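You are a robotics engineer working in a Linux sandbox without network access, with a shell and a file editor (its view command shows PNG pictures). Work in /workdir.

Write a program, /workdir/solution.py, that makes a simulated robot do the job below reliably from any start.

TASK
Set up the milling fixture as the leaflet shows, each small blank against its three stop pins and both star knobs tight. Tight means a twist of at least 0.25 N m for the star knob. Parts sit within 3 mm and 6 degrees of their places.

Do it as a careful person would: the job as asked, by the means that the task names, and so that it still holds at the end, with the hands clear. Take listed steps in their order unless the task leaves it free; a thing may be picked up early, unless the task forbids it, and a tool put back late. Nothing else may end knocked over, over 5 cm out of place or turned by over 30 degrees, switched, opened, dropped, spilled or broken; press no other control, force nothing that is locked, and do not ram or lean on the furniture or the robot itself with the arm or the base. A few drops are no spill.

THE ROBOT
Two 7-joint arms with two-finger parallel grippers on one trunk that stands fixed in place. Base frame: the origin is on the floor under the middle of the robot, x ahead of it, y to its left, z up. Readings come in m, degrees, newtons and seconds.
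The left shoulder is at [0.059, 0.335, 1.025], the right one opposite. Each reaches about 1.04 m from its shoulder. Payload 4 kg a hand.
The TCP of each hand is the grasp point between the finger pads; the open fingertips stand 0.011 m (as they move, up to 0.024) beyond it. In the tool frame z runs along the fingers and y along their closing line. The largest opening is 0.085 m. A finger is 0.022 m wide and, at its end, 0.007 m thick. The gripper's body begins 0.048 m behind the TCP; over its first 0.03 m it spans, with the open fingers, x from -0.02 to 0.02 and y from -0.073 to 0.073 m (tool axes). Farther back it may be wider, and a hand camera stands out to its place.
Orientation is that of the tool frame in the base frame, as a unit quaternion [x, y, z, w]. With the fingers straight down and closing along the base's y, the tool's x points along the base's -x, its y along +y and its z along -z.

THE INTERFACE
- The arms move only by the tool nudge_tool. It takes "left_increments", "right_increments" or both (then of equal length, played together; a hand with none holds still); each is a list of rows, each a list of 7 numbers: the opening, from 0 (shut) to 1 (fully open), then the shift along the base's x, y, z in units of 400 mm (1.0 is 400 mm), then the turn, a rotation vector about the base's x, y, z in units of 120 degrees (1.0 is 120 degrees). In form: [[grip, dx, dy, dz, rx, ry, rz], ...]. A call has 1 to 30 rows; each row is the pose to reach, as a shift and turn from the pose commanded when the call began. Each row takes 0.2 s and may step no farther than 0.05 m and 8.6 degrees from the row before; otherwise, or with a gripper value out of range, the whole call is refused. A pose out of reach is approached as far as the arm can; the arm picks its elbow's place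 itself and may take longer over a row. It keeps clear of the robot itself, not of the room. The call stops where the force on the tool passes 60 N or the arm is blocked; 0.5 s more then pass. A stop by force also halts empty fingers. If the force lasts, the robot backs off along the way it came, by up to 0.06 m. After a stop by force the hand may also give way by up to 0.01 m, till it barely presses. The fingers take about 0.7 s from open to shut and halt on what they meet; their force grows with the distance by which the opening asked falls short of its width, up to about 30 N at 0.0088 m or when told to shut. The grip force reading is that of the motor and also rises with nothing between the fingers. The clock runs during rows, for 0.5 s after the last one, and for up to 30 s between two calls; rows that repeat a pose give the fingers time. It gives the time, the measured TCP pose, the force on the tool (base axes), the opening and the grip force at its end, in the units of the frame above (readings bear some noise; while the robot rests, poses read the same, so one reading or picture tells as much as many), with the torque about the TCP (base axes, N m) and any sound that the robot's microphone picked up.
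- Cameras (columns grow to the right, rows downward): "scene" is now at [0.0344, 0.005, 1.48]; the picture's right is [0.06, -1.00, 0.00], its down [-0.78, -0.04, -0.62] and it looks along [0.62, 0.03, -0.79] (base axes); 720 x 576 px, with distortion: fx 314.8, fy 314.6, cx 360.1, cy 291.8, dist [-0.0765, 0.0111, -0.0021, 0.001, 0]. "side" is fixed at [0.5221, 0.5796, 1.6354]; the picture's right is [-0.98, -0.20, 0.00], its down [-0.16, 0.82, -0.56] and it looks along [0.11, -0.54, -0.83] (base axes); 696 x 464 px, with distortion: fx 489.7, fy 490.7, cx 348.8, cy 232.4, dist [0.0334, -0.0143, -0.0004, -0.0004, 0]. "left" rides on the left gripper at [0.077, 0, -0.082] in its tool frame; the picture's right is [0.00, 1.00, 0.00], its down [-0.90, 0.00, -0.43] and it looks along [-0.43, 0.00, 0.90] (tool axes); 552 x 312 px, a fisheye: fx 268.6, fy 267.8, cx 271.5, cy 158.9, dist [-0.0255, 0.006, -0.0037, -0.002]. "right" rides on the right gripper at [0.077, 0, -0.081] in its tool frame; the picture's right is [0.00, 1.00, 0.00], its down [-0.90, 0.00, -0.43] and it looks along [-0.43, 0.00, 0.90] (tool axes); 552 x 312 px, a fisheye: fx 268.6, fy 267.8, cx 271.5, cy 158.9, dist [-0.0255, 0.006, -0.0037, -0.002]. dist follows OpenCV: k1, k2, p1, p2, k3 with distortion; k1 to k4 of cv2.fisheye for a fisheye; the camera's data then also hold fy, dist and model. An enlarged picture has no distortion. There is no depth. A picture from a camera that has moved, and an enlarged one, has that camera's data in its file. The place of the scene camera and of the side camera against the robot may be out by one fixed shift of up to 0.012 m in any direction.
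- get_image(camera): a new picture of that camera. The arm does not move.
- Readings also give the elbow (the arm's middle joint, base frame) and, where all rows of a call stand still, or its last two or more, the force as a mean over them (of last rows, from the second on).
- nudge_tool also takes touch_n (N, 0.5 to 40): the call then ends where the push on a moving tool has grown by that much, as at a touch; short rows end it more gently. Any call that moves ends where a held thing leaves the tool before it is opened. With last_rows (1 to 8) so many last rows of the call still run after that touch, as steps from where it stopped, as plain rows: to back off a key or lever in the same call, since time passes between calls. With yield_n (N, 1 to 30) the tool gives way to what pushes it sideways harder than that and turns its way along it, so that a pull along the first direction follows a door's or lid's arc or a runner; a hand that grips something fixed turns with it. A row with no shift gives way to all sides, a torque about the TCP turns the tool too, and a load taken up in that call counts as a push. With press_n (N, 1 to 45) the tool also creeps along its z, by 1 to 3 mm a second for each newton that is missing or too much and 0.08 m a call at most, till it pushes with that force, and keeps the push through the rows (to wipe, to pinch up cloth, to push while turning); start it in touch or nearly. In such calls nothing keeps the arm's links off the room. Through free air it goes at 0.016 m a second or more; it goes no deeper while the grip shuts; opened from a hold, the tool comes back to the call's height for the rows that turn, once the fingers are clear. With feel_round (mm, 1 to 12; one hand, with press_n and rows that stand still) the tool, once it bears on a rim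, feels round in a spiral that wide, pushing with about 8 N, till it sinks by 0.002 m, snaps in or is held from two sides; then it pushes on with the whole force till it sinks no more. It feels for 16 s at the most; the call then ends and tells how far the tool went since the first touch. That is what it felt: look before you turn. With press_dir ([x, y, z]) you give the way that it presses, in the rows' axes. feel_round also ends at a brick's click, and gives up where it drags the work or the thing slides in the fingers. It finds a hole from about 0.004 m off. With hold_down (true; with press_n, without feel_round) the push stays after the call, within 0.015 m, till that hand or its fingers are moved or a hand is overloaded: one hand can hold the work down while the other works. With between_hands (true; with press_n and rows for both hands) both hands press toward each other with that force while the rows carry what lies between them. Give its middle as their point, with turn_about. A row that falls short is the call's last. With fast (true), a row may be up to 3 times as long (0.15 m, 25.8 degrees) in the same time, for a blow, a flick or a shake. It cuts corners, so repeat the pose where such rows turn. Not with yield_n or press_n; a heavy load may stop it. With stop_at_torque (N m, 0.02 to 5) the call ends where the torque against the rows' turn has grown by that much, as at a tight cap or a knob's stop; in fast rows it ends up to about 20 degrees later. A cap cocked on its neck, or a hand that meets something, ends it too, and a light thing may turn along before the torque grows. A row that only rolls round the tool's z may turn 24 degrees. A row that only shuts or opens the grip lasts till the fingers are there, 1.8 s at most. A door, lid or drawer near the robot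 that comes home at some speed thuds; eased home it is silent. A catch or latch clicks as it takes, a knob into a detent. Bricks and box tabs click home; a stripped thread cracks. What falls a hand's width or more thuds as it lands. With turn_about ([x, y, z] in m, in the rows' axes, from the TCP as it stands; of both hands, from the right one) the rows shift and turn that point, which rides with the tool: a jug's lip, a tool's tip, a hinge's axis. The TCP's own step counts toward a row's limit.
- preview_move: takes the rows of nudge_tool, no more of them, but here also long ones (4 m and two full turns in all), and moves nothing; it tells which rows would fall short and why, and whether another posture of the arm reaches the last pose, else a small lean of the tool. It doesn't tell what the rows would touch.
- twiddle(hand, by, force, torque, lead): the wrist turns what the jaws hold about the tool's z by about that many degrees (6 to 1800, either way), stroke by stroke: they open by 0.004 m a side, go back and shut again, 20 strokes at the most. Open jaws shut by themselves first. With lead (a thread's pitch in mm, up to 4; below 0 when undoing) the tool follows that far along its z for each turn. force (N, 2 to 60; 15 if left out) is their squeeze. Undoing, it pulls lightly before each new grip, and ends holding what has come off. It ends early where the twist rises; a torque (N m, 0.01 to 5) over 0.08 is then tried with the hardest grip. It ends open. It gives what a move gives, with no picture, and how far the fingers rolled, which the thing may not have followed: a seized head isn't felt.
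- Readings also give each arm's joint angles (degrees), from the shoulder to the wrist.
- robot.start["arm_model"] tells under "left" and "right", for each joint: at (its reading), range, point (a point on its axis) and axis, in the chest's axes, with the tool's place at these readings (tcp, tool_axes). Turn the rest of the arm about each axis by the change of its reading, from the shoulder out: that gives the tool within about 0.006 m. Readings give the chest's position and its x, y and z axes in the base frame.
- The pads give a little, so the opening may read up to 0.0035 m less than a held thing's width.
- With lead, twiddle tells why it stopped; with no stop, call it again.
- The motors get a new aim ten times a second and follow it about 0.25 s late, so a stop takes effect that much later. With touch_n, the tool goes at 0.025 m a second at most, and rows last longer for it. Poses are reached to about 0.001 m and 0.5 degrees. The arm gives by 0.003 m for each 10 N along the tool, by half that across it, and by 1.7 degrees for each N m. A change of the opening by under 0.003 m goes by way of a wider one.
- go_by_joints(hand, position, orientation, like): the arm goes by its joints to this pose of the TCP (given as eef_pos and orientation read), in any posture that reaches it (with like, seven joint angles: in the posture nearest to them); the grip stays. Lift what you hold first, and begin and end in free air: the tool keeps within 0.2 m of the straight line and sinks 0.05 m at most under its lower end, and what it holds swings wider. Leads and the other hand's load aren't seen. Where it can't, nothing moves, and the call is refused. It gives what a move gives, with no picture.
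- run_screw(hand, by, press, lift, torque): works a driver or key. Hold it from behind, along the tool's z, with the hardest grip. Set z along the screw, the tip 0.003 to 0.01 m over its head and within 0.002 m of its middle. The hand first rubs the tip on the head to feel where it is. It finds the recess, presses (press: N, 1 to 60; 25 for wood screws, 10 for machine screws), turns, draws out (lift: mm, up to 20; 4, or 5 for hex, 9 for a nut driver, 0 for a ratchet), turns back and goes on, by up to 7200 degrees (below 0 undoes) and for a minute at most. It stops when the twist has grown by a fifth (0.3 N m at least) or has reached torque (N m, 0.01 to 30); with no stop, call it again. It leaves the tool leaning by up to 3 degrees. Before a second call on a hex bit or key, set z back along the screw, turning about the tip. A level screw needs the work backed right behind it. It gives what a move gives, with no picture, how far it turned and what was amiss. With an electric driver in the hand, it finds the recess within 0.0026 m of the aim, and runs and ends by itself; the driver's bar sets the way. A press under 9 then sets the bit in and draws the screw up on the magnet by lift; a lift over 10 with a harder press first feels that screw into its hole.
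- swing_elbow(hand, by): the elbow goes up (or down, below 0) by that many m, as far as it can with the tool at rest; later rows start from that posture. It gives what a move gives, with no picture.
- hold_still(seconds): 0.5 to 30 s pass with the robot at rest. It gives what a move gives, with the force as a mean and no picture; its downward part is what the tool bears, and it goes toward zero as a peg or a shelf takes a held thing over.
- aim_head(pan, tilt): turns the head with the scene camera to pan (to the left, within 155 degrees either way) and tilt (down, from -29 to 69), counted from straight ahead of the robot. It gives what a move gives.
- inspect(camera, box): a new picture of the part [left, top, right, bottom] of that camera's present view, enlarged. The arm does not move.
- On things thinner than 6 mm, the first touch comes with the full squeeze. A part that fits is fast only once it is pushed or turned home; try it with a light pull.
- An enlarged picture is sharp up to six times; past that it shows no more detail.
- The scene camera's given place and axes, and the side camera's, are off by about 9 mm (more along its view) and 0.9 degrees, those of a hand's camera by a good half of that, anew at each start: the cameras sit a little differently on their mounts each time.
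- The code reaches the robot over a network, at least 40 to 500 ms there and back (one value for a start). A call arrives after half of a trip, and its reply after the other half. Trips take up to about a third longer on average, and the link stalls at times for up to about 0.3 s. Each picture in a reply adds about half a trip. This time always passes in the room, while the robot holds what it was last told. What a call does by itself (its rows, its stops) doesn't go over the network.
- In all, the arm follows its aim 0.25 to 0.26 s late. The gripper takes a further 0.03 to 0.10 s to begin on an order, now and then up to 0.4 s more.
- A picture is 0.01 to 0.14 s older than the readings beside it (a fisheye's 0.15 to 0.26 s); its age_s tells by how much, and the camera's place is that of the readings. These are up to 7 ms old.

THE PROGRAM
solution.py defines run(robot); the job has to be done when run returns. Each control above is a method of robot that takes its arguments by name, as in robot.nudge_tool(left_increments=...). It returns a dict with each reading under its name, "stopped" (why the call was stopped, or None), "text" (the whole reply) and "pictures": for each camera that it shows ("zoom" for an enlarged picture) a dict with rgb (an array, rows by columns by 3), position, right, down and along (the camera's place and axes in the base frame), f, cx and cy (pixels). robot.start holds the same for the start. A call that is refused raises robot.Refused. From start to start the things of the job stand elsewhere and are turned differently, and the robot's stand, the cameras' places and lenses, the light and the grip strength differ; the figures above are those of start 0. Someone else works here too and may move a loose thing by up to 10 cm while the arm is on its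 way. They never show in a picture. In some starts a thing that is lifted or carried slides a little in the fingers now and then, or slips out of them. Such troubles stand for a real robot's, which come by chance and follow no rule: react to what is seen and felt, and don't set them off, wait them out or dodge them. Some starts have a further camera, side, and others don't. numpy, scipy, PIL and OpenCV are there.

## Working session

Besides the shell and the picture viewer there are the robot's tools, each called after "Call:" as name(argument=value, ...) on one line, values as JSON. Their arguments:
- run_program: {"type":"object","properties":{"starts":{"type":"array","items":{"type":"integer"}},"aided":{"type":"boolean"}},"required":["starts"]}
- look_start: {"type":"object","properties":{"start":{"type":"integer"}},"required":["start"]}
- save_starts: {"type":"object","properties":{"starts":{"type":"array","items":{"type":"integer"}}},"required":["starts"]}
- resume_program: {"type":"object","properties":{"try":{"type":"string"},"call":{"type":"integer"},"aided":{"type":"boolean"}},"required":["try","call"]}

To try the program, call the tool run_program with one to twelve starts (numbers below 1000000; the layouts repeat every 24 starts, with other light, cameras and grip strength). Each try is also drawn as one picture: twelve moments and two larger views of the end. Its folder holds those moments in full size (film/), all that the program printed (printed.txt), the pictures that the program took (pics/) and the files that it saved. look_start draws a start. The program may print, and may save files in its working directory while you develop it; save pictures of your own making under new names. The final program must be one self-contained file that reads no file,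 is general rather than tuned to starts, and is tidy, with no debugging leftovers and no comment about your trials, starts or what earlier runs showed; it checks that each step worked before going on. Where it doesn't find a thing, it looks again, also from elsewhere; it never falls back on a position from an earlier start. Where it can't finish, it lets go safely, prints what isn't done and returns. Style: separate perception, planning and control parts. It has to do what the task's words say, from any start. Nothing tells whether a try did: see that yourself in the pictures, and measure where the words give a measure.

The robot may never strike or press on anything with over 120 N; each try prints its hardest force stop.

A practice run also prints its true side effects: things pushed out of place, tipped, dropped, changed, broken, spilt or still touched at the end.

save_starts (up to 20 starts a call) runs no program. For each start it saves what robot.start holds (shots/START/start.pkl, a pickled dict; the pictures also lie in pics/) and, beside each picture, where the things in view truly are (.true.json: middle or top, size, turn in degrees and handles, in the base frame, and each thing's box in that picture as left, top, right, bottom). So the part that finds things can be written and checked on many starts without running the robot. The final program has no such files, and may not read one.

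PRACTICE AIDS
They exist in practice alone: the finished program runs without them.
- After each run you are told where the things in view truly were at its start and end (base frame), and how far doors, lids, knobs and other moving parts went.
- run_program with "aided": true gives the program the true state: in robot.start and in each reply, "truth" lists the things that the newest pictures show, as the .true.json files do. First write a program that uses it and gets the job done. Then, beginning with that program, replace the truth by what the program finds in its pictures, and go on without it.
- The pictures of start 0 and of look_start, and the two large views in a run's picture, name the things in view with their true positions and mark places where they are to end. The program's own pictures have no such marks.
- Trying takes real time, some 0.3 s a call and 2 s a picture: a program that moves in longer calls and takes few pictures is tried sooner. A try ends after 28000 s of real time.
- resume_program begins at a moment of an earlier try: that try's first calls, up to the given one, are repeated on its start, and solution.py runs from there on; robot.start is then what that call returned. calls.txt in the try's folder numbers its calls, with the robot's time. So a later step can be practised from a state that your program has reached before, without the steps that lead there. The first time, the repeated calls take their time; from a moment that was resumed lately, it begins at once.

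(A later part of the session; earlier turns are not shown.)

```bash
cd /workdir; cat dev/src/b_perception.py
```

```text
cat: dev/src/b_perception.py: No such file or directory
```

```bash
cd /workdir; cat dev/src/c_planning.py dev/src/d_control.py
```

```text
cat: dev/src/c_planning.py: No such file or directory
cat: dev/src/d_control.py: No such file or directory
```

```bash
cd /workdir; cat dev/src/e_job.py dev/wrap.py dev/build.sh dev/resume.py dev/ed.py dev/off.py
```

```text
# ---------------- development harness (not part of the final program) ----------------
import pickle as _pk, time as _time, traceback as _tb, sys as _sys
np.set_printoptions(precision=1, suppress=True, linewidth=200)
_LOG = []; _VIEWS = []; _FILE = [None]; _N = [0]
def _p(*a):
    if _FILE[0] is None: _FILE[0] = open('trace.txt', 'w')
    print(*a, file=_FILE[0], flush=True)
def _fmt(x):
    if isinstance(x, np.ndarray) and x.shape == (4, 4):
        return f'<{x[0,3]:.1f} {x[1,3]:.1f} {x[2,3]:.1f} h{heading(x):.1f} t{np.degrees(np.arccos(min(1,abs(x[2,2])))):.1f}>'
    if isinstance(x, Thing): return x.kind.name + _fmt(x.pose)
    if isinstance(x, Kind): return x.name
    if isinstance(x, View): return f'view{getattr(x, "_id", "")}'
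    if isinstance(x, Arm): return x.side
    if isinstance(x, (float, np.floating)): return f'{x:.2f}'
    if isinstance(x, (tuple, list)): return '(' + ', '.join(map(_fmt, x[:8])) + (' ...%d' % len(x) if len(x) > 8 else '') + ')' if len(x) < 5 and not any(isinstance(t, Thing) for t in x) else f'[{len(x)}]'
    if isinstance(x, dict): return str({k: _fmt(v) for k, v in x.items()})
    if isinstance(x, np.ndarray): return str(x) if x.size < 7 else f'arr{x.shape}'
    if hasattr(x, '__dataclass_fields__'): return type(x).__name__ + '(' + ', '.join(_fmt(getattr(x, k)) for k in x.__dataclass_fields__) + ')'
    return repr(x) if isinstance(x, (int, str, bool, type(None), np.bool_, np.integer)) else ''
def _trace(owner, name):
    f = owner.get(name) if isinstance(owner, dict) else getattr(owner, name, None)
    if f is None: return
    def g(*a, **k):
        t = _time.process_time()
        if not isinstance(owner, dict): _p('>>', name, *[_fmt(x) for x in a[1:]])
        try: r = f(*a, **k)
        except Trouble as e:
            _p('!!', name, type(e).__name__, e); raise
        if isinstance(owner, dict) or r is not None: _p('  =', name, *[_fmt(x) for x in a], '->', _fmt(r), f'{_time.process_time()-t:.1f}s')
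        return r
    if isinstance(owner, dict): owner[name] = g
    else: setattr(owner, name, g)
class _Robot:
    def __init__(s, r): s._r = r; s.start = r.start; s.Refused = r.Refused; s._truth = {}
    def __getattr__(s, name):
        f = getattr(s._r, name)
        def g(**k):
            r = f(**k); _N[0] += 1
            if 't' in r and name != 'aim_head':
                h = k.get('hand') or ('left' if 'left_increments' in k else 'right' if 'right_increments' in k else s._h); s._h = h
                rows = k.get(h + '_increments', [[0]*7]); o = {a: b for a, b in k.items() if 'increments' not in a and name != 'go_by_joints'}
                T = shift(*np.array(r[h+'_eef_pos'])*1000); T[:3,:3] = Rotation.from_quat(r[h+'_orientation']).as_matrix()
                extra = [l for l in r['text'].split('\n') if not l.startswith(('left_', 'right_', 'chest', 'head', 't:')) and 'joints allow' not in l]
                _p(f'{_N[0]} t{r["t"]} {h[0]} {"" if name=="nudge_tool" else name} n{len(rows)} g{rows[-1][0]*85:.0f} d{np.array(rows[-1][1:4])*400}', o or '', _fmt(T), 'F', np.array(r.get(h+'_mean force', r[h+'_force'])), 'T', r[h+'_wrist_torque'], f'w{r[h+"_gripper_width"]*1000:.1f}/{r[h+"_gripper_force"]:.0f}', ('q %s' % [int(v) for v in r[h+'_joint angles']]) if len(rows) > 12 or name != 'nudge_tool' else '', ('STOP ' + r['stopped'].split(': ', 1)[-1].replace('the force on the tool changed by as much as was asked', 'touch').split('; the commanded')[0]) if r['stopped'] else '', [l for l in extra if l != r['stopped']] or '')
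            for i, t in enumerate(r.get('truth') or []):
                key = (t['name'], tuple(t['centre']), t.get('tilt'))
                if not any(k[0] == key[0] and np.abs(np.subtract(k[1], key[1])).max() < (0.0005 if 'blank' in k[0] and k[1][2] > .78 else 0.0015) and abs((k[2] or 0) - (key[2] or 0)) < 2 for k in s._truth):
                    s._truth[key] = 1
                    _p('      truth', t['name'], t['centre'], 'yaw', t.get('yaw'), 'tilt', t.get('tilt'), {a: b for a, b in t.items() if a not in ('name', 'centre', 'yaw', 'tilt', 'size', 'foot_top_z', 'box')} or '')
            if name == 'inspect': _LOG.append(r['pictures']['zoom'])
            return r
        return g
def _install():
    enlarge = Cameras.enlarge
    def e(s, *a):
        v = enlarge(s, *a); v._id = len(_VIEWS); _VIEWS.append((_LOG[-1], v.pose, v.hidden, a[0], _N[0])); return v
    Cameras.enlarge = e
    for n in _FUNCS: _trace(globals(), n)
    for c in _CLASSES:
        c = globals().get(c)
        for n in list(vars(c)) if c else []:
            if callable(vars(c)[n]) and not n.startswith('_') and n not in _QUIET and not isinstance(vars(c)[n], staticmethod): _trace(c, n)
    init = Survey.__init__
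    def si(s, *a, **k):
        loc = globals()['locate']; globals()['locate'] = _locate0
        try: init(s, *a, **k)
        finally: globals()['locate'] = loc
        _p('  survey', _fmt(a[0]), ' '.join(_fmt(t) for t in s.things if t.kind not in (PIN, BUTTON, RIB)), sum(t.kind is BUTTON for t in s.things), sum(t.kind is PIN for t in s.things))
    Survey.__init__ = si
    fr = find_rings
    def fr2(*a):
        loc = globals()['locate']; globals()['locate'] = _locate0
        try: return fr(*a)
        finally: globals()['locate'] = loc
    globals()['find_rings'] = fr2
    ji = Job.__init__
    def j(s, *a): ji(s, *a); _JOB.append(s)
    Job.__init__ = j
    fit = Job.fit
    def ft(s, *a):
        _SNAP[_N[0]] = dict(loose=_pack(s.loose), placed=_pack(s.placed)); _p('## snapshot', _N[0], len(s.placed))
        return fit(s, *a)
    Job.fit = ft
    hv = Cameras.hand
    def h(s, arm, *a):
        v = hv(s, arm, *a); hd = _JOB[0].hands[arm.side].held
        _TOOLS[v._id] = (arm.pose, arm.width, hd and _pack([hd])[0]); return v
    Cameras.hand = h
_SNAP = {}; _TOOLS = {}
def _pack(things): return [(t.kind.name, t.kind.length, t.kind.width, t.kind.height, t.pose.copy()) for t in things]
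def _unpack(items):
    known = {k.name: k for k in globals().values() if isinstance(k, Kind)}
    return [Thing(known.get(n) or Kind(n, l, w, h, 1), p) for n, l, w, h, p in items]
def _restore(robot, state):
    robot.start = {**robot.start, 'pictures': {n: {**p, 'rgb': np.zeros(p['rgb'], np.uint8)} for n, p in state['lenses'].items()}}
    job = Job(robot); job.plate = state['plate']; job.cameras.mounts = state['mounts']; _N[0] = state['call']
    job.loose = _unpack(state['loose']); job.placed = _unpack(state['placed'])
    for a in job.arms.values(): a.opening = 0.0 if a.read('gripper_force') > 10 else min(85.0, a.width)
    return job
_JOB = []; _locate0 = locate
_FUNCS = ['locate', 'calibrate_hands', 'calibrate_fixed_camera', 'plan_drag', 'locate_in_hand', 'locate_part', 'plan_regrip', 'find_fallen']
_CLASSES = ['Job', 'Hand']; _QUIET = ['obstacles', 'look', 'attempt', 'release', 'check_hold', 'park', 'travel', 'rise']
_run0 = run
def run(robot):
    _install(); t0 = _time.time()
    try: globals().get('_main', _run0)(_Robot(robot))
    except Exception as e: print('CRASH', repr(e)[:100]); _p(_tb.format_exc())
    finally:
        j = _JOB[0] if _JOB else None
        _pk.dump(dict(views=[({**p, 'rgb': cv2.imencode('.png', p['rgb'])[1]}, pose, np.packbits(h), n, c) for p, pose, h, n, c in _VIEWS], plate=j and j.plate, mounts=j and j.cameras.mounts, snap=_SNAP, tools=_TOOLS, lenses=j and {n: {**p, 'rgb': p['rgb'].shape} for n, p in j.cameras.lenses.items()}), open('log.pkl', 'wb'))
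        print(f'real {_time.time()-t0:.0f}s cpu {_time.process_time():.0f}s')
#!/bin/sh
# build.sh [final | extra.py]
cd /workdir
cat src/a_model.py src/b_perception.py src/c_planning.py src/d_control.py src/e_job.py > dev/core.py
if [ "$1" = final ]; then cp dev/core.py solution.py; else cat dev/core.py dev/wrap.py $1 > solution.py; fi
python3 -m py_compile solution.py && wc -l dev/core.py
"""resume.py RUN CALL body.py : builds solution.py that restores the job's state at the last snapshot <= CALL and runs body (job, robot in scope)"""
import sys,pickle,base64,os,textwrap
from off import load
L=load(sys.argv[1]); call=int(sys.argv[2]); k=max(c for c in L['snap'] if c<=call)
st=dict(plate=L['plate'],mounts=L['mounts'],lenses=L['lenses'],call=call,**L['snap'][k])
body=open(sys.argv[3]).read() if len(sys.argv)>3 else "for goal in leaflet_steps(job.plate)[len(job.placed):]:\n    job.fit(goal)\n"
open('/tmp/extra.py','w').write(f"def _main(robot):\n    job = _restore(robot, _pk.loads(__import__('base64').b64decode({base64.b64encode(pickle.dumps(st))!r})))\n"+textwrap.indent(body,'    '))
os.system('/workdir/dev/build.sh /tmp/extra.py')
def sub(fn,a,b,n=1):
    fn=__import__('glob').glob(f'/workdir/src/{fn}_*.py')[0] if len(fn)==1 else fn
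    s=open(fn).read(); assert s.count(a)>=1,('missing',a); assert n==0 or s.count(a)==n,('count',s.count(a),a); open(fn,'w').write(s.replace(a,b))
def between(fn,a,b,new):
    fn=__import__('glob').glob(f'/workdir/src/{fn}_*.py')[0] if len(fn)==1 else fn
    s=open(fn).read(); i=s.index(a); j=s.index(b,i+1) if b else len(s); open(fn,'w').write(s[:i]+new+s[j:])
"""offline helpers"""
import sys,glob,pickle; sys.path.insert(0,'/workdir/dev')
import core; from core import *
from mont import mont
np.set_printoptions(precision=2,suppress=True,linewidth=200)
def load(run):
    d=glob.glob(f'/workdir/runs/{int(run):03d}_*')[0] if str(run).isdigit() else run
    return pickle.load(open(d+'/log.pkl','rb'))
def view(L,i,hidden=True):
    p,pose,h,n,c=L['views'][i]; p={**p,'rgb':cv2.imdecode(p['rgb'],1)}
    v=View(p,np.eye(4)); v.pose=pose; v.rgb=p['rgb'].copy(); v.name=n; v.call=c
    if hidden: v.hidden=np.unpackbits(h)[:v.hidden.size].reshape(v.hidden.shape).copy()
    return v
def draw(v,things,col=(255,0,255),r=0):
    for t in things:
        if t.kind.hull is None: pts=rounded_box(t.kind.length,t.kind.width,1,0); cv2.polylines(v.rgb,[np.round(v.project(apply(t.pose,pts))).astype('i4')],True,(0,255,255)); continue
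        for u in v.project(apply(t.pose,outline(v,t.kind,t.pose)[0])): cv2.circle(v.rgb,tuple(np.round(u).astype(int).tolist()),r,col,-1)
    return v.rgb
def edge_hidden(v):
    cv2.drawContours(v.rgb,cv2.findContours(v.hidden,cv2.RETR_LIST,cv2.CHAIN_APPROX_NONE)[0],-1,(0,200,255)); return v.rgb
def f(x): return f'<{x[0,3]:.1f} {x[1,3]:.1f} {x[2,3]:.1f} h{heading(x):.1f} t{np.degrees(np.arccos(np.clip(x[2,2],-1,1))):.1f}>'cat: dev/src/e_job.py: No such file or directory
```

```bash
cd /workdir; cat src/a_model.py
```

```text
"""Set up the milling fixture as its leaflet shows.

Order: six rest buttons, six stop pins, two blanks (each pushed against its three pins), two bridge
clamps, two washers, two star knobs (screwed tight).

The file has five parts: models, perception, planning, control, and the job that ties them together.
Lengths are in mm and angles in degrees; a pose is a 4 x 4 matrix in the robot's base frame.
"""
import itertools
from dataclasses import dataclass, replace
from functools import lru_cache

import cv2
import numpy as np
from scipy.ndimage import map_coordinates
from scipy.optimize import least_squares
from scipy.spatial.transform import Rotation


class Trouble(Exception):
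    """A step did not work as planned."""


# ======================================================================================================
# Models: poses, the fixture, its parts and the gripper
# ======================================================================================================

def shift(x=0.0, y=0.0, z=0.0):
    pose = np.eye(4)
    pose[:3, 3] = x, y, z
    return pose


def turn(x=0.0, y=0.0, z=0.0):
    """The pose that turns by this rotation vector."""
    pose = np.eye(4)
    pose[:3, :3] = cv2.Rodrigues(np.radians([float(x), float(y), float(z)]))[0]
    return pose


def turn_about(point, vector):
    return shift(*point) @ turn(*vector) @ shift(*-np.asarray(point))


def inverse(pose):
    return np.linalg.inv(pose)


def apply(pose, points):
    return np.asarray(points) @ pose[:3, :3].T + pose[:3, 3]


def origin(pose):
    return pose[:3, 3].copy()


def heading(pose):
    """Direction of the pose's x axis, seen from above."""
    return np.degrees(np.arctan2(pose[1, 0], pose[0, 0]))


def wrap(angle, period=360.0):
    return (angle + period / 2) % period - period / 2


def difference(start, end):
    """Shift and rotation vector, in base axes, that lead from one pose to another."""
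    rotation = Rotation.from_matrix(end[:3, :3] @ start[:3, :3].T)
    return origin(end) - origin(start), rotation.as_rotvec(degrees=True)


def blend(start, end, share):
    offset, rotation = difference(start, end)
    return shift(*offset * share) @ turn_about(origin(start), rotation * share) @ start


def raised(pose, height):
    return shift(z=height) @ pose


def leaning(azimuth, lean):
    """Tool orientation with the fingers down and leaning toward the azimuth, the camera on top."""
    return turn(z=azimuth) @ turn(y=-lean) @ turn(x=180)


def circle(radius, z, count=48):
    angle = (np.arange(count) + 0.5) * 2 * np.pi / count
    return np.c_[radius * np.cos(angle), radius * np.sin(angle), np.full(count, float(z))]


def rounded_box(length, width, radius, z):
    corners = circle(radius, z, 24)
    return corners + np.sign(corners) * [length / 2 - radius, width / 2 - radius, 0]


def star(scale, z):
    """Outline of the star knob's five lobes, one of them on the x axis."""
    angle = np.arange(120) * 2 * np.pi / 120
    radius = scale * (17.7 + 1.7 * np.cos(5 * angle))
    return np.c_[radius * np.cos(angle), radius * np.sin(angle), np.full(120, float(z))]


@dataclass(frozen=True, eq=False)
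class Kind:
    """A sort of thing. Its frame lies in the middle of the face it rests on, x along its length."""
    name: str
    length: float
    width: float
    height: float
    corner: float               # radius of its corners, seen from above
    colour: str = 'grey'
    shank: float = 0.0          # length of the shank below the resting face
    period: float = 180.0       # turn after which it looks the same; 0 for a round thing
    hull: np.ndarray = None     # points whose silhouette is the edge that shows in pictures
    bore: float = 0.0           # radius of the hole through its top


BUTTON = Kind('rest button', 16, 16, 11.5, 8, 'black', shank=11.5, period=0,
              hull=np.r_[circle(8, 10.5), circle(7.2, 11.5)])
PIN = Kind('stop pin', 12, 12, 28.5, 6, 'brass', shank=11.5, period=0,
           hull=np.r_[circle(6, 0), circle(6, 24), circle(4.2, 28.5)])
BLANK = Kind('small blank', 100, 44, 20, 0.5, hull=rounded_box(99.8, 43.9, 0.5, 20))
CLAMP = Kind('bridge clamp', 112, 24, 14, 4, 'blue', bore=6,
             hull=np.r_[rounded_box(112, 24, 4, 0), rounded_box(112, 24, 4, 14)])
WASHER = Kind('thick washer', 26, 26, 5, 13, period=0, bore=5.5, hull=circle(12.6, 5))
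KNOB = Kind('star knob', 39, 39, 31, 19.5, 'red', period=72,
            hull=np.r_[star(1, 20), star(1, 27), star(0.85, 31)])
RACK = Kind('rack', 136, 86, 18.3, 5, 'white',
            hull=np.r_[rounded_box(136, 86, 5, 0), rounded_box(136, 86, 5, 18)])
TRAY = Kind('washer tray', 100, 40, 4, 1, hull=rounded_box(100, 40, 1, 4))
RIB = Kind('rib of the washer tray', 14, 40, 12, 1)
PLATE = Kind('fixture plate', 160, 240, 0, 8)
STUD = Kind('stud', 10, 10, 58, 5)
SCREW = Kind('corner screw', 13, 13, 6, 6.5)


@dataclass(eq=False)
class Thing:
    kind: Kind
    pose: np.ndarray

    @property
    def top(self):
        return self.pose[2, 3] + self.kind.height

    def points(self):
        """Points round its top and bottom."""
        kind = self.kind
        rim = rounded_box(kind.length, kind.width, kind.corner, 0)
        rim = np.concatenate([rim * [scale, 1, 1] for scale in (1, 0.6, 0.2)])
        return apply(self.pose, np.r_[rim + [0, 0, kind.height], rim - [0, 0, kind.shank]])


# Places in the plate's frame, which lies in the middle of its top face.
PLATE_THICKNESS = 25.0
BUTTON_HOLES = [(30, -40), (-2, -54), (-36, -40), (30, 40), (-2, 54), (-36, 40)]
PIN_HOLES = [(56, 44), (34, 72), (-36, 72), (56, -44), (34, -72), (-36, -72)]
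RINGS = np.array([(x, y, 0.0) for x, y in PIN_HOLES + BUTTON_HOLES])
BLANK_PLACES = [(0, 44), (0, -44)]
STUDS = [(32, 0), (-32, 0)]
SCREWS = list(itertools.product((-66, 66), (-106, 106)))
RACK_SLOTS = list(itertools.product((-46, 0, 46), (-23, 23)))
TRAY_SLOTS = [(-29, 0), (29, 0)]

THREAD_PITCH = 1.5
TIGHT = 0.42                    # N m; well over the 0.25 N m asked, as the reading is unsteady

FULL_OPENING = 85.0
PAD_HALF_WIDTH = 11.0
CAMERA_ON_TOOL = np.array([77.0, 0.0, -82.0])
CAMERA_AXIS = np.array([-0.43, 0.0, 0.903])


def fingertip(opening):
    """How far the fingertips stand beyond the TCP; they swing forward as they close."""
    return np.sqrt(57.5 ** 2 - (opening / 2 - 5.7) ** 2) - 33.0


@lru_cache(maxsize=None)
def gripper_blocks(opening):
    """The hand as convex blocks in the tool frame: (outline in y and z, lowest x, highest x)."""
    gap, tip = opening / 2, fingertip(opening)
    elbow = -66 - opening / 4
    finger = [
        ([(gap, tip), (gap + 7.5, tip), (gap + 7.5, tip - 38), (gap, tip - 38)], PAD_HALF_WIDTH),
        ([(gap + 7, tip - 6.5), (gap + 12.5, tip - 6.5), (gap + 14.5, tip - 12), (gap + 14.5, tip - 38),
          (gap + 7, tip - 38)], 7.5),
        ([(gap + 7, tip - 18), (gap + 14.5, tip - 18), (gap + 31, tip - 47), (gap + 32.5, tip - 52),
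          (gap + 2, tip - 52), (gap + 2, tip - 40)], 11),
        ([(gap + 32.5, tip - 50), (66 + opening / 12, elbow), (52, elbow - 8), (gap + 20, tip - 52)], 11),
        ([(gap + 1.5, tip - 39), (gap + 14, tip - 39), (20, -78), (7, -78)], 16),
    ]
    blocks = [(np.array(outline) * [side, 1], -half, half) for outline, half in finger for side in (1, -1)]
    blocks.append((np.array([(-20, -51), (20, -51), (43, -86), (-43, -86)]), -20, 20))
    blocks.append((np.array([(-38, -105), (38, -105), (38, -150), (-38, -150)]), -38, 38))
    blocks.append((np.array([(-18, -86), (18, -86), (18, -125), (-18, -125)]), -57, -36))
    blocks.append((np.array([(-22, -72), (22, -72), (22, -115), (-22, -115)]), 50, 104))
    return blocks


@lru_cache(maxsize=None)
def gripper_points(opening):
    """Points on the hand's surface, in the tool frame."""
    points = []
    for outline, low, high in gripper_blocks(opening):
        pitch = 3.5 if outline[:, 1].max() > -50 else 8.0
        for start, end in zip(outline, np.roll(outline, -1, axis=0)):
            edge = np.linspace(start, end, int(np.linalg.norm(end - start) / pitch) + 1, endpoint=False)
            for x in np.linspace(low, high, int((high - low) / pitch) + 2):
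                points.append(np.c_[np.full(len(edge), x), edge])
    return np.concatenate(points)


def distance_to(thing, points):
    """Signed distance from points to a thing, taken as solid from its top down to the bench."""
    kind = thing.kind
    local = (points - thing.pose[:3, 3]) @ thing.pose[:3, :3]
    x = np.abs(local[..., 0]) - kind.length / 2 + kind.corner
    y = np.abs(local[..., 1]) - kind.width / 2 + kind.corner
    side = np.hypot(np.maximum(x, 0), np.maximum(y, 0)) + np.minimum(np.maximum(x, y), 0) - kind.corner
    up = local[..., 2] - kind.height
    return np.hypot(np.maximum(side, 0), np.maximum(up, 0)) + np.minimum(np.maximum(side, up), 0)


def fixture_things(plate):
    """The bare fixture as obstacles."""
    return ([Thing(PLATE, plate)] + [Thing(STUD, plate @ shift(*at)) for at in STUDS]
            + [Thing(SCREW, plate @ shift(*at)) for at in SCREWS])


def leaflet_steps(plate):
    """Every part at its place on the fixture, in the leaflet's order."""
    on_blanks = BUTTON.height + BLANK.height
    layers = [(BUTTON, BUTTON_HOLES, 0, 0),
              (PIN, PIN_HOLES, 0, 0),
              (BLANK, BLANK_PLACES, BUTTON.height, 0),
              (CLAMP, STUDS, on_blanks, 90),
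              (WASHER, STUDS, on_blanks + CLAMP.height, 0),
              (KNOB, STUDS, on_blanks + CLAMP.height + WASHER.height, 0)]
    return [Thing(kind, plate @ shift(x, y, z) @ turn(z=yaw))
            for kind, places, z, yaw in layers for x, y in places]
```

```bash
cd /workdir; cat src/b_perception.py
```

```text
# ======================================================================================================
# Perception: pictures in, poses out
# ======================================================================================================

# Weights on log R, G, B that are high on a colour and low round it. Grey things reflect whatever is
# near, so their edges count in either sense.
COLOUR_CUES = {'black': (-0.33, -0.34, -0.33), 'brass': (0.5, 0.0, -1.0), 'yellow': (0.5, 0.5, -1.0),
               'blue': (-0.6, -0.4, 1.0), 'red': (1.0, -1.0, 0.0), 'white': (1.0, -0.7, 0.3)}
# log(R/G) and log(B/G) of each colour, less those of the green bench top.
CHROMA = {'bench': (0.0, 0.0), 'grey': (0.3, 0.2), 'red': (1.3, 0.25), 'blue': (-0.2, 0.65),
          'brass': (0.5, -0.55)}
FAINTEST_EDGE = 0.04


class View:
    """An enlarged, undistorted picture with the corrected pose of its camera."""

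    def __init__(self, picture, mount):
        self.log_rgb = np.log(picture['rgb'].astype(np.float32) + 10)
        self.reported = np.eye(4)
        axes = np.c_[picture['right'], picture['down'], picture['along']]
        self.reported[:3, :3] = Rotation.from_matrix(axes).as_matrix()
        self.reported[:3, 3] = np.array(picture['position']) * 1000
        self.pose = self.reported @ mount
        self.focal = picture['f']
        self.centre = np.array([picture['cx'], picture['cy']])
        self.hidden = np.zeros(self.log_rgb.shape[:2], np.uint8)

    def project(self, points, pose=None):
        pose = self.pose if pose is None else pose
        local = (points - pose[:3, 3]) @ pose[:3, :3]
        return local[..., :2] / np.maximum(local[..., 2:], 1.0) * self.focal + self.centre

    def pixels_per_mm(self, point):
        return self.focal / max((point - origin(self.pose)) @ self.pose[:3, 2], 1.0)

    def hide(self, points, margin=3):
        """Marks the silhouette of these points as covering whatever lies behind."""
        outline = cv2.convexHull(np.round(self.project(points)).astype(np.int32))
        cv2.fillConvexPoly(self.hidden, outline, 1)
        cv2.polylines(self.hidden, [outline], True, 1, 2 * margin + 1)

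    def shows(self, pixels):
        height, width = self.hidden.shape
        column, row = np.round(pixels[..., 0]).astype(int), np.round(pixels[..., 1]).astype(int)
        inside = (column >= 2) & (column < width - 2) & (row >= 2) & (row < height - 2)
        return inside & (self.hidden[row.clip(0, height - 1), column.clip(0, width - 1)] == 0)

    def colours_at(self, points):
        return sample(self.log_rgb, self.project(points))


def sample(image, pixels):
    where = [pixels[..., 1], pixels[..., 0]]
    return np.stack([map_coordinates(image[..., k], where, order=1, mode='nearest') for k in range(3)], -1)


def contrast(inside, outside, colour):
    """How much of an edge of that colour lies between two log colours."""
    if colour in COLOUR_CUES:
        return (inside - outside) @ np.float32(COLOUR_CUES[colour])
    step = inside - outside
    return np.abs(step.mean(-1)) + np.abs(step[..., 0] + step[..., 2] - 2 * step[..., 1]) / 2


def find_edges(view, pixels, normals, reach, colour):
    """For each pixel, the offset along its normal to the best edge within reach, and its strength."""
    steps = np.arange(-np.ceil(reach) - 1.25, np.ceil(reach) + 1.3, 0.25)
    smooth = cv2.GaussianBlur(view.log_rgb, (0, 0), 0.7)
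    profile = sample(smooth, pixels[:, None] + steps[:, None] * normals[:, None])
    strength = contrast(profile[:, :-10], profile[:, 10:], colour)
    offsets = steps[5:-5]
    best = np.argmax(strength * (1 - 0.3 * (offsets / offsets[-1]) ** 2), axis=1)
    return offsets[best], strength[np.arange(len(best)), best]


def silhouette(view, pose, hull, count, longest=np.inf):
    """Points round the silhouette of a convex hull (in its own frame) and their normals in the picture."""
    pixels = view.project(apply(pose, hull))
    first = cv2.convexHull(pixels.astype(np.float32), returnPoints=False)[:, 0]
    second = np.roll(first, -1)
    sides = pixels[second] - pixels[first]
    lengths = np.linalg.norm(sides, axis=1) + 1e-9
    used = lengths * (np.linalg.norm(hull[second, :2] - hull[first, :2], axis=1) < longest)
    ends = np.cumsum(used)
    along = (np.arange(count) + 0.5) / count * ends[-1]
    side = np.searchsorted(ends, along)
    share = ((ends[side] - along) / lengths[side])[:, None]
    normals = sides[side, ::-1] * [1, -1] / lengths[side, None]
    return hull[first[side]] * share + hull[second[side]] * (1 - share), normals


def outline(view, kind, pose):
    """The edges by which a thing shows: its silhouette and the rim of its bore."""
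    points, normals = silhouette(view, pose, kind.hull, 120 if kind.length > 50 else 72,
                                 longest=4.0 if kind is KNOB else np.inf)
    if kind.bore:
        rim, outward = silhouette(view, pose, circle(kind.bore, kind.height), 36)
        points, normals = np.r_[points, rim], np.r_[normals, -outward]
    return points, normals


def on_the_level(pose, values):
    """The freedom of a thing that stands on a level surface."""
    return shift(values[0], values[1]) @ turn_about(origin(pose), (0, 0, values[2])) @ pose


def search_outline(view, kind, poses, step):
    """The one of these nearby poses at which the outline lies best on edges."""
    points, normals = outline(view, kind, poses[len(poses) // 2])
    spread = max(1.0, 0.6 * step * view.pixels_per_mm(origin(poses[0])))
    smooth = cv2.GaussianBlur(view.log_rgb, (0, 0), 0.6 * spread)
    pixels = view.project(np.stack([apply(pose, points) for pose in poses]))
    strength = contrast(sample(smooth, pixels - spread * normals), sample(smooth, pixels + spread * normals),
                        kind.colour)
    return poses[np.argmax((np.sqrt(strength.clip(0, 0.6)) * view.shows(pixels)).sum(axis=1))]


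def edge_support(view, kind, pose):
    """The share of the visible outline that lies on an edge in the picture."""
    points, normals = outline(view, kind, pose)
    pixels = view.project(apply(pose, points))
    visible = view.shows(pixels)
    near = max(1.2, 0.55 * view.pixels_per_mm(origin(pose)))
    offsets, strength = find_edges(view, pixels, normals, 2.5 * near, kind.colour)
    good = visible & (np.abs(offsets) <= near) & (strength > FAINTEST_EDGE)
    return good.sum() / max(visible.sum(), 0.3 * len(points))


def fit_outline(view, kind, start, freedom=on_the_level, stiffness=(0.02, 0.02, 0.02)):
    """Moves a pose within its freedom until the outline lies on the picture's edges."""
    values = np.zeros(len(stiffness))
    scale = view.pixels_per_mm(origin(start))
    for reach in (max(3.0, 1.6 * scale), max(2.0, 1.0 * scale), max(2.0, 0.6 * scale)):
        points, normals = outline(view, kind, freedom(start, values))
        pixels = view.project(apply(freedom(start, values), points))
        offsets, strength = find_edges(view, pixels, normals, reach, kind.colour)
        edges = pixels + offsets[:, None] * normals
        weight = view.shows(pixels) * (strength > FAINTEST_EDGE)

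        def misfit(trial):
            gaps = view.project(apply(freedom(start, trial), points)) - edges
            return np.r_[(gaps * normals).sum(axis=1) * weight, trial * stiffness]

        values = least_squares(misfit, values, loss='cauchy', f_scale=reach / 4, max_nfev=12).x
    return freedom(start, values)


def locate(view, thing, reach, swing=6.0):
    """Finds a standing thing within reach of where it is expected: its pose and its edge support."""
    kind = thing.kind
    step = max(1.0, reach / 10)
    offsets = np.arange(-np.ceil(reach / step), np.ceil(reach / step) + 1) * step
    turns = np.linspace(-swing, swing, 2 * int(swing * kind.length / 250) + 3) if kind.period else [0.0]
    turned = [on_the_level(thing.pose, (0, 0, angle)) for angle in turns]
    poses = [shift(x, y) @ pose for pose in turned for x in offsets for y in offsets]
    pose = fit_outline(view, kind, search_outline(view, kind, poses, step),
                       stiffness=(0.02, 0.02, 0.02 if kind.period else 50.0))
    return pose, edge_support(view, kind, pose)


def locate_in_hand(view, tool, held):
    """The pose of a held part in the tool frame, with its edge support. It can slide and pivot on the pads."""
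    def between_the_pads(pose, values):
        pivot = apply(held.pose, [0, 0, held.kind.height / 2])
        return tool @ shift(*values[:3]) @ turn_about(pivot, (0, values[3], 0)) @ inverse(tool) @ pose

    pose = fit_outline(view, held.kind, tool @ held.pose, between_the_pads, (0.1, 1.0, 1.0, 0.5))
    return inverse(tool @ held.pose) @ pose, edge_support(view, held.kind, pose)


# ---- The plate's rings, which also calibrate the cameras ----------------------------------------------

class Plan:
    """Views redrawn as seen from straight above, true to scale at one height."""

    def __init__(self, views, low, high, z, pitch):
        self.low, self.z, self.pitch = np.asarray(low, float), z, pitch
        x, y = np.meshgrid(np.arange(low[0], high[0], pitch), np.arange(low[1], high[1], pitch))
        self.points = np.stack([x, y, np.full_like(x, z)], axis=-1)
        self.log_rgb = np.zeros(self.points.shape, np.float32)
        self.seen = np.zeros(x.shape, bool)
        for view in views:
            pixels = view.project(self.points).astype(np.float32)
            shown = view.shows(pixels)
            blur = max(0.6, 0.4 * pitch * view.pixels_per_mm(self.points.mean(axis=(0, 1))))
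            colours = cv2.remap(cv2.GaussianBlur(view.log_rgb, (0, 0), blur), pixels, None, cv2.INTER_LINEAR)
            if (shown & self.seen).any():
                colours += np.median((self.log_rgb - colours)[shown & self.seen], axis=0)
            self.log_rgb[shown & ~self.seen] = colours[shown & ~self.seen]
            self.seen |= shown

    def place(self, cell):
        return self.low + np.asarray(cell) * self.pitch

    def covered_by(self, thing, margin=0.0):
        flat = self.points.copy()
        flat[..., 2] = -1000
        return distance_to(thing, flat) < margin


def find_plate(view, low, high, z):
    """The plate's rough pose, from the pattern of its six yellow rings; None if they don't show."""
    plan = Plan([view], low, high, z, 1.5)
    yellow = plan.log_rgb @ np.float32(COLOUR_CUES['yellow'])
    spots = (cv2.GaussianBlur(yellow, (0, 0), 4.8) - cv2.GaussianBlur(yellow, (0, 0), 10)) * plan.seen
    rows, columns = np.nonzero((spots == cv2.dilate(spots, np.ones((13, 13)))) & (spots > 0.03))
    strongest = np.argsort(-spots[rows, columns])[:70]
    found = plan.place(np.c_[columns, rows][strongest]) @ [1, 1j]
    pattern = np.array(PIN_HOLES) @ [1, 1j]
    best, least = None, 20.0
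    for (a, b), (p, q) in itertools.product([(2, 5), (1, 4), (0, 5)], itertools.permutations(found, 2)):
        factor = (q - p) / (pattern[b] - pattern[a])
        if abs(abs(factor) - 1) < 0.1:
            misses = np.abs((p + factor * (pattern - pattern[a]))[:, None] - found).min(axis=1)
            if misses.clip(0, 8).sum() < least:
                least, middle = misses.clip(0, 8).sum(), p - factor * pattern[a]
                best = shift(middle.real, middle.imag, z) @ turn(z=np.degrees(np.angle(factor)))
    return best


def find_rings(view, plate):
    """The rings that show near where this plate pose puts them: their places on the plate, their pixels."""
    rim = circle(1, 0, 40)
    places, pixels = [], []
    for index, ring in enumerate(RINGS):
        radius, colour = (8.5, 'yellow') if index < len(PIN_HOLES) else (9.4, 'black')
        flat = Kind('ring', 2 * radius, 2 * radius, 0, radius, colour, period=0, hull=rim * radius)
        pose, support = locate(view, Thing(flat, plate @ shift(*ring)), 4.0)
        if support > 0.7 and view.shows(view.project(apply(pose, flat.hull))).mean() > 0.8:
            places.append(ring)
            pixels.append(view.project(origin(pose)))
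    return np.array(places), np.array(pixels)


def small_motion(values):
    return shift(*values[:3]) @ turn(*values[3:6])


def calibrate_hands(sightings, plate):
    """The plate's pose and each hand camera's error of mount, from (camera, view, rings, pixels)."""
    cameras = sorted({camera for camera, *_ in sightings})

    def unpack(values):
        mounts = {camera: small_motion(values[4 + 6 * k:]) for k, camera in enumerate(cameras)}
        return shift(*values[:3]) @ plate @ turn(z=values[3]), mounts

    def misfit(values):
        pose, mounts = unpack(values)
        gaps = [(view.project(apply(pose, rings), view.reported @ mounts[camera]) - pixels)
                for camera, view, rings, pixels in sightings]
        # The noise of a pose reading moves all rings of a picture together, so their mean counts less.
        gaps = [(gap - 0.8 * gap.mean(axis=0)).ravel() for gap in gaps]
        return np.concatenate(gaps + [values[4:] * np.tile([0.02] * 3 + [0.2] * 3, len(cameras))])

    fit = least_squares(misfit, np.zeros(4 + 6 * len(cameras)), loss='soft_l1', f_scale=0.3)
    return (*unpack(fit.x), np.median(np.abs(fit.fun)))


def calibrate_fixed_camera(view, rings, pixels):
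    """The error of mount of a camera that sees these rings, whose places are known."""
    def misfit(values):
        gaps = view.project(rings, view.reported @ small_motion(values)) - pixels
        return np.r_[gaps.ravel() / 0.3, values[:3] / 12, values[3:] / 0.9]

    return small_motion(least_squares(misfit, np.zeros(6), loss='soft_l1', f_scale=2.0).x)


# ---- The survey of the bench ---------------------------------------------------------------------------

class ColourPlan(Plan):
    """A plan whose cells are sorted by colour, with the bench top as the reference."""

    def __init__(self, views, low, high, z, pitch=2.0):
        super().__init__(views, low, high, z, pitch)
        chroma = self.log_rgb[..., [0, 2]] - self.log_rgb[..., [1]]
        greenest = self.seen & (chroma.sum(-1) <= np.percentile(chroma.sum(-1)[self.seen], 40))
        chroma -= np.median(chroma[greenest], axis=0)
        self.light = self.log_rgb.mean(-1) - np.median(self.log_rgb[greenest].mean(-1))
        nearest = np.argmin([np.linalg.norm(chroma - value, axis=-1) for value in CHROMA.values()], axis=0)
        self.masks = {name: (nearest == k) & self.seen for k, name in enumerate(CHROMA)}
        self.masks['black'] = (self.light < -0.45) & self.masks['grey']
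        self.masks['white'] = (self.light > 0.15) & self.masks['grey']
        self.masks['grey'] &= ~self.masks['black']


def match_rectangles(plan, mask, kind, count):
    """Rough poses of the places where the mask is most like the top of this kind of thing."""
    size = int(np.hypot(kind.length, kind.width) / 2 / plan.pitch) + 5
    x, y = np.meshgrid(*[np.arange(-size, size + 1) * plan.pitch] * 2)
    cells = np.stack([x, y, np.full_like(x, -1000)], axis=-1)
    angles = np.arange(0, 180, 6) if kind.period == 180 else [0]
    scores = []
    for angle in angles:
        distance = distance_to(Thing(kind, turn(z=angle)), cells)
        inside, border = distance < -1.5, (distance > 1.5) & (distance < 7)
        kernel = np.float32(inside / inside.sum() - 0.7 * border / border.sum())
        scores.append(cv2.filter2D(mask.astype(np.float32), -1, kernel, borderType=cv2.BORDER_CONSTANT))
    best, score = np.argmax(scores, axis=0), np.max(scores, axis=0)
    poses = []
    while len(poses) < count and score.max() > 0.45:
        row, column = np.unravel_index(score.argmax(), score.shape)
        poses.append(shift(*plan.place((column, row)), plan.z - kind.height) @ turn(z=angles[best[row, column]]))
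        score[plan.covered_by(Thing(kind, poses[-1]), 0.4 * kind.width)] = 0
    return poses


class Survey:
    """What lies on the bench round the fixture, from pictures of the scene camera."""

    def __init__(self, views, plate):
        self.views, self.plate = views, plate
        self.bench = plate[2, 3] - PLATE_THICKNESS
        self.low, self.high = work_area(plate)
        self.things = []
        for view in views:
            view.hide(apply(plate, np.r_[rounded_box(160, 240, 8, 0), rounded_box(160, 240, 8, -4)]), 1)
            view.hide(apply(plate, np.r_[rounded_box(104, 112, 8, 0), rounded_box(104, 112, 8, 46),
                                         rounded_box(104, 40, 19, 90)]), 1)
        for rack in self.find(RACK, 2):
            self.find_pegs(rack)
        self.find(KNOB, 2)
        self.find(CLAMP, 2)
        self.find(BLANK, 2, accept=self.is_plain)
        for tray in self.find(TRAY, 1):
            self.find_washers(tray)
        self.find_backdrop()

    def view_of(self, pose):
        """The picture that has this place nearest to its middle."""
        return min(self.views, key=lambda view: abs(view.project(origin(pose))[0] - view.hidden.shape[1] / 2))

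    def find(self, kind, count, accept=lambda thing: True):
        plan = ColourPlan(self.views, self.low, self.high, self.bench + kind.height)
        mask = plan.masks[kind.colour]
        for thing in self.things:
            mask &= ~plan.covered_by(thing, 2.0)
        found = []
        for pose in match_rectangles(plan, mask, kind, count + 2):
            pose, support = locate(self.view_of(pose), Thing(kind, pose), 14.0, 36.0 if kind is KNOB else 6.0)
            if support > 0.55 and accept(Thing(kind, pose)):
                found.append((support, Thing(kind, pose)))
        kept = []
        for _, thing in sorted(found, key=lambda entry: -entry[0]):
            if len(kept) < count and all(distance_to(other, origin(thing.pose)) > 0 for other in kept):
                kept.append(thing)
        self.things += kept
        return kept

    def is_plain(self, thing):
        """Tells a blank from the washer tray, which has much the same outline."""
        x, y = np.meshgrid(np.arange(-42.0, 43, 2), np.arange(-14.0, 15, 2))
        top = apply(thing.pose, np.stack([x, y, np.full_like(x, thing.kind.height)], axis=-1))
        light = self.view_of(thing.pose).colours_at(top).mean(-1)
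        detail = cv2.GaussianBlur(light, (0, 0), 0.6) - cv2.GaussianBlur(light, (0, 0), 2.5)
        return np.percentile(np.abs(detail), 75) < 0.018

    def find_pegs(self, rack):
        for slot in RACK_SLOTS:
            pose = rack.pose @ shift(*slot, RACK.height)
            view = self.view_of(pose)
            body = np.median(view.colours_at(apply(pose, circle(3, 11, 12))), axis=0)
            ground = np.median(view.colours_at(apply(pose, circle(16, 0, 16))), axis=0)
            if contrast(body, ground, 'yellow') > 0.35:
                self.things.append(Thing(PIN, pose))
            elif contrast(body, ground, 'black') > 0.7:
                self.things.append(Thing(BUTTON, pose))

    def find_washers(self, tray):
        """Washers hardly show from afar, so each rib is taken to bear one until a hand has looked."""
        for slot in TRAY_SLOTS:
            self.things += [Thing(RIB, tray.pose @ shift(*slot)), Thing(WASHER, tray.pose @ shift(*slot, RIB.height))]

    def find_backdrop(self):
        """Large things behind the fixture, such as the leaflet's stand, as tall obstacles."""
        plan = ColourPlan(self.views, self.low, self.high, self.bench)
        mask = plan.seen & ~plan.masks['bench'] & (plan.points[..., 0] > self.plate[0, 3] + 100)
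        for thing in self.things:
            mask &= ~plan.covered_by(thing, 1.6 * thing.kind.height)
        mask = cv2.morphologyEx(mask.astype(np.uint8), cv2.MORPH_OPEN, np.ones((5, 5), np.uint8))
        for contour in cv2.findContours(mask, cv2.RETR_EXTERNAL, cv2.CHAIN_APPROX_SIMPLE)[0]:
            middle, (length, width), angle = cv2.minAreaRect(contour)
            if length * width * plan.pitch ** 2 > 6000:
                kind = Kind('backdrop', length * plan.pitch, width * plan.pitch, 120, 1)
                self.things.append(Thing(kind, shift(*plan.place(middle), self.bench) @ turn(z=angle)))


def work_area(plate):
    """The low and high corner of the stretch of bench where the parts are looked for."""
    return plate[:2, 3] - [270, 470], plate[:2, 3] + [330, 470]
```

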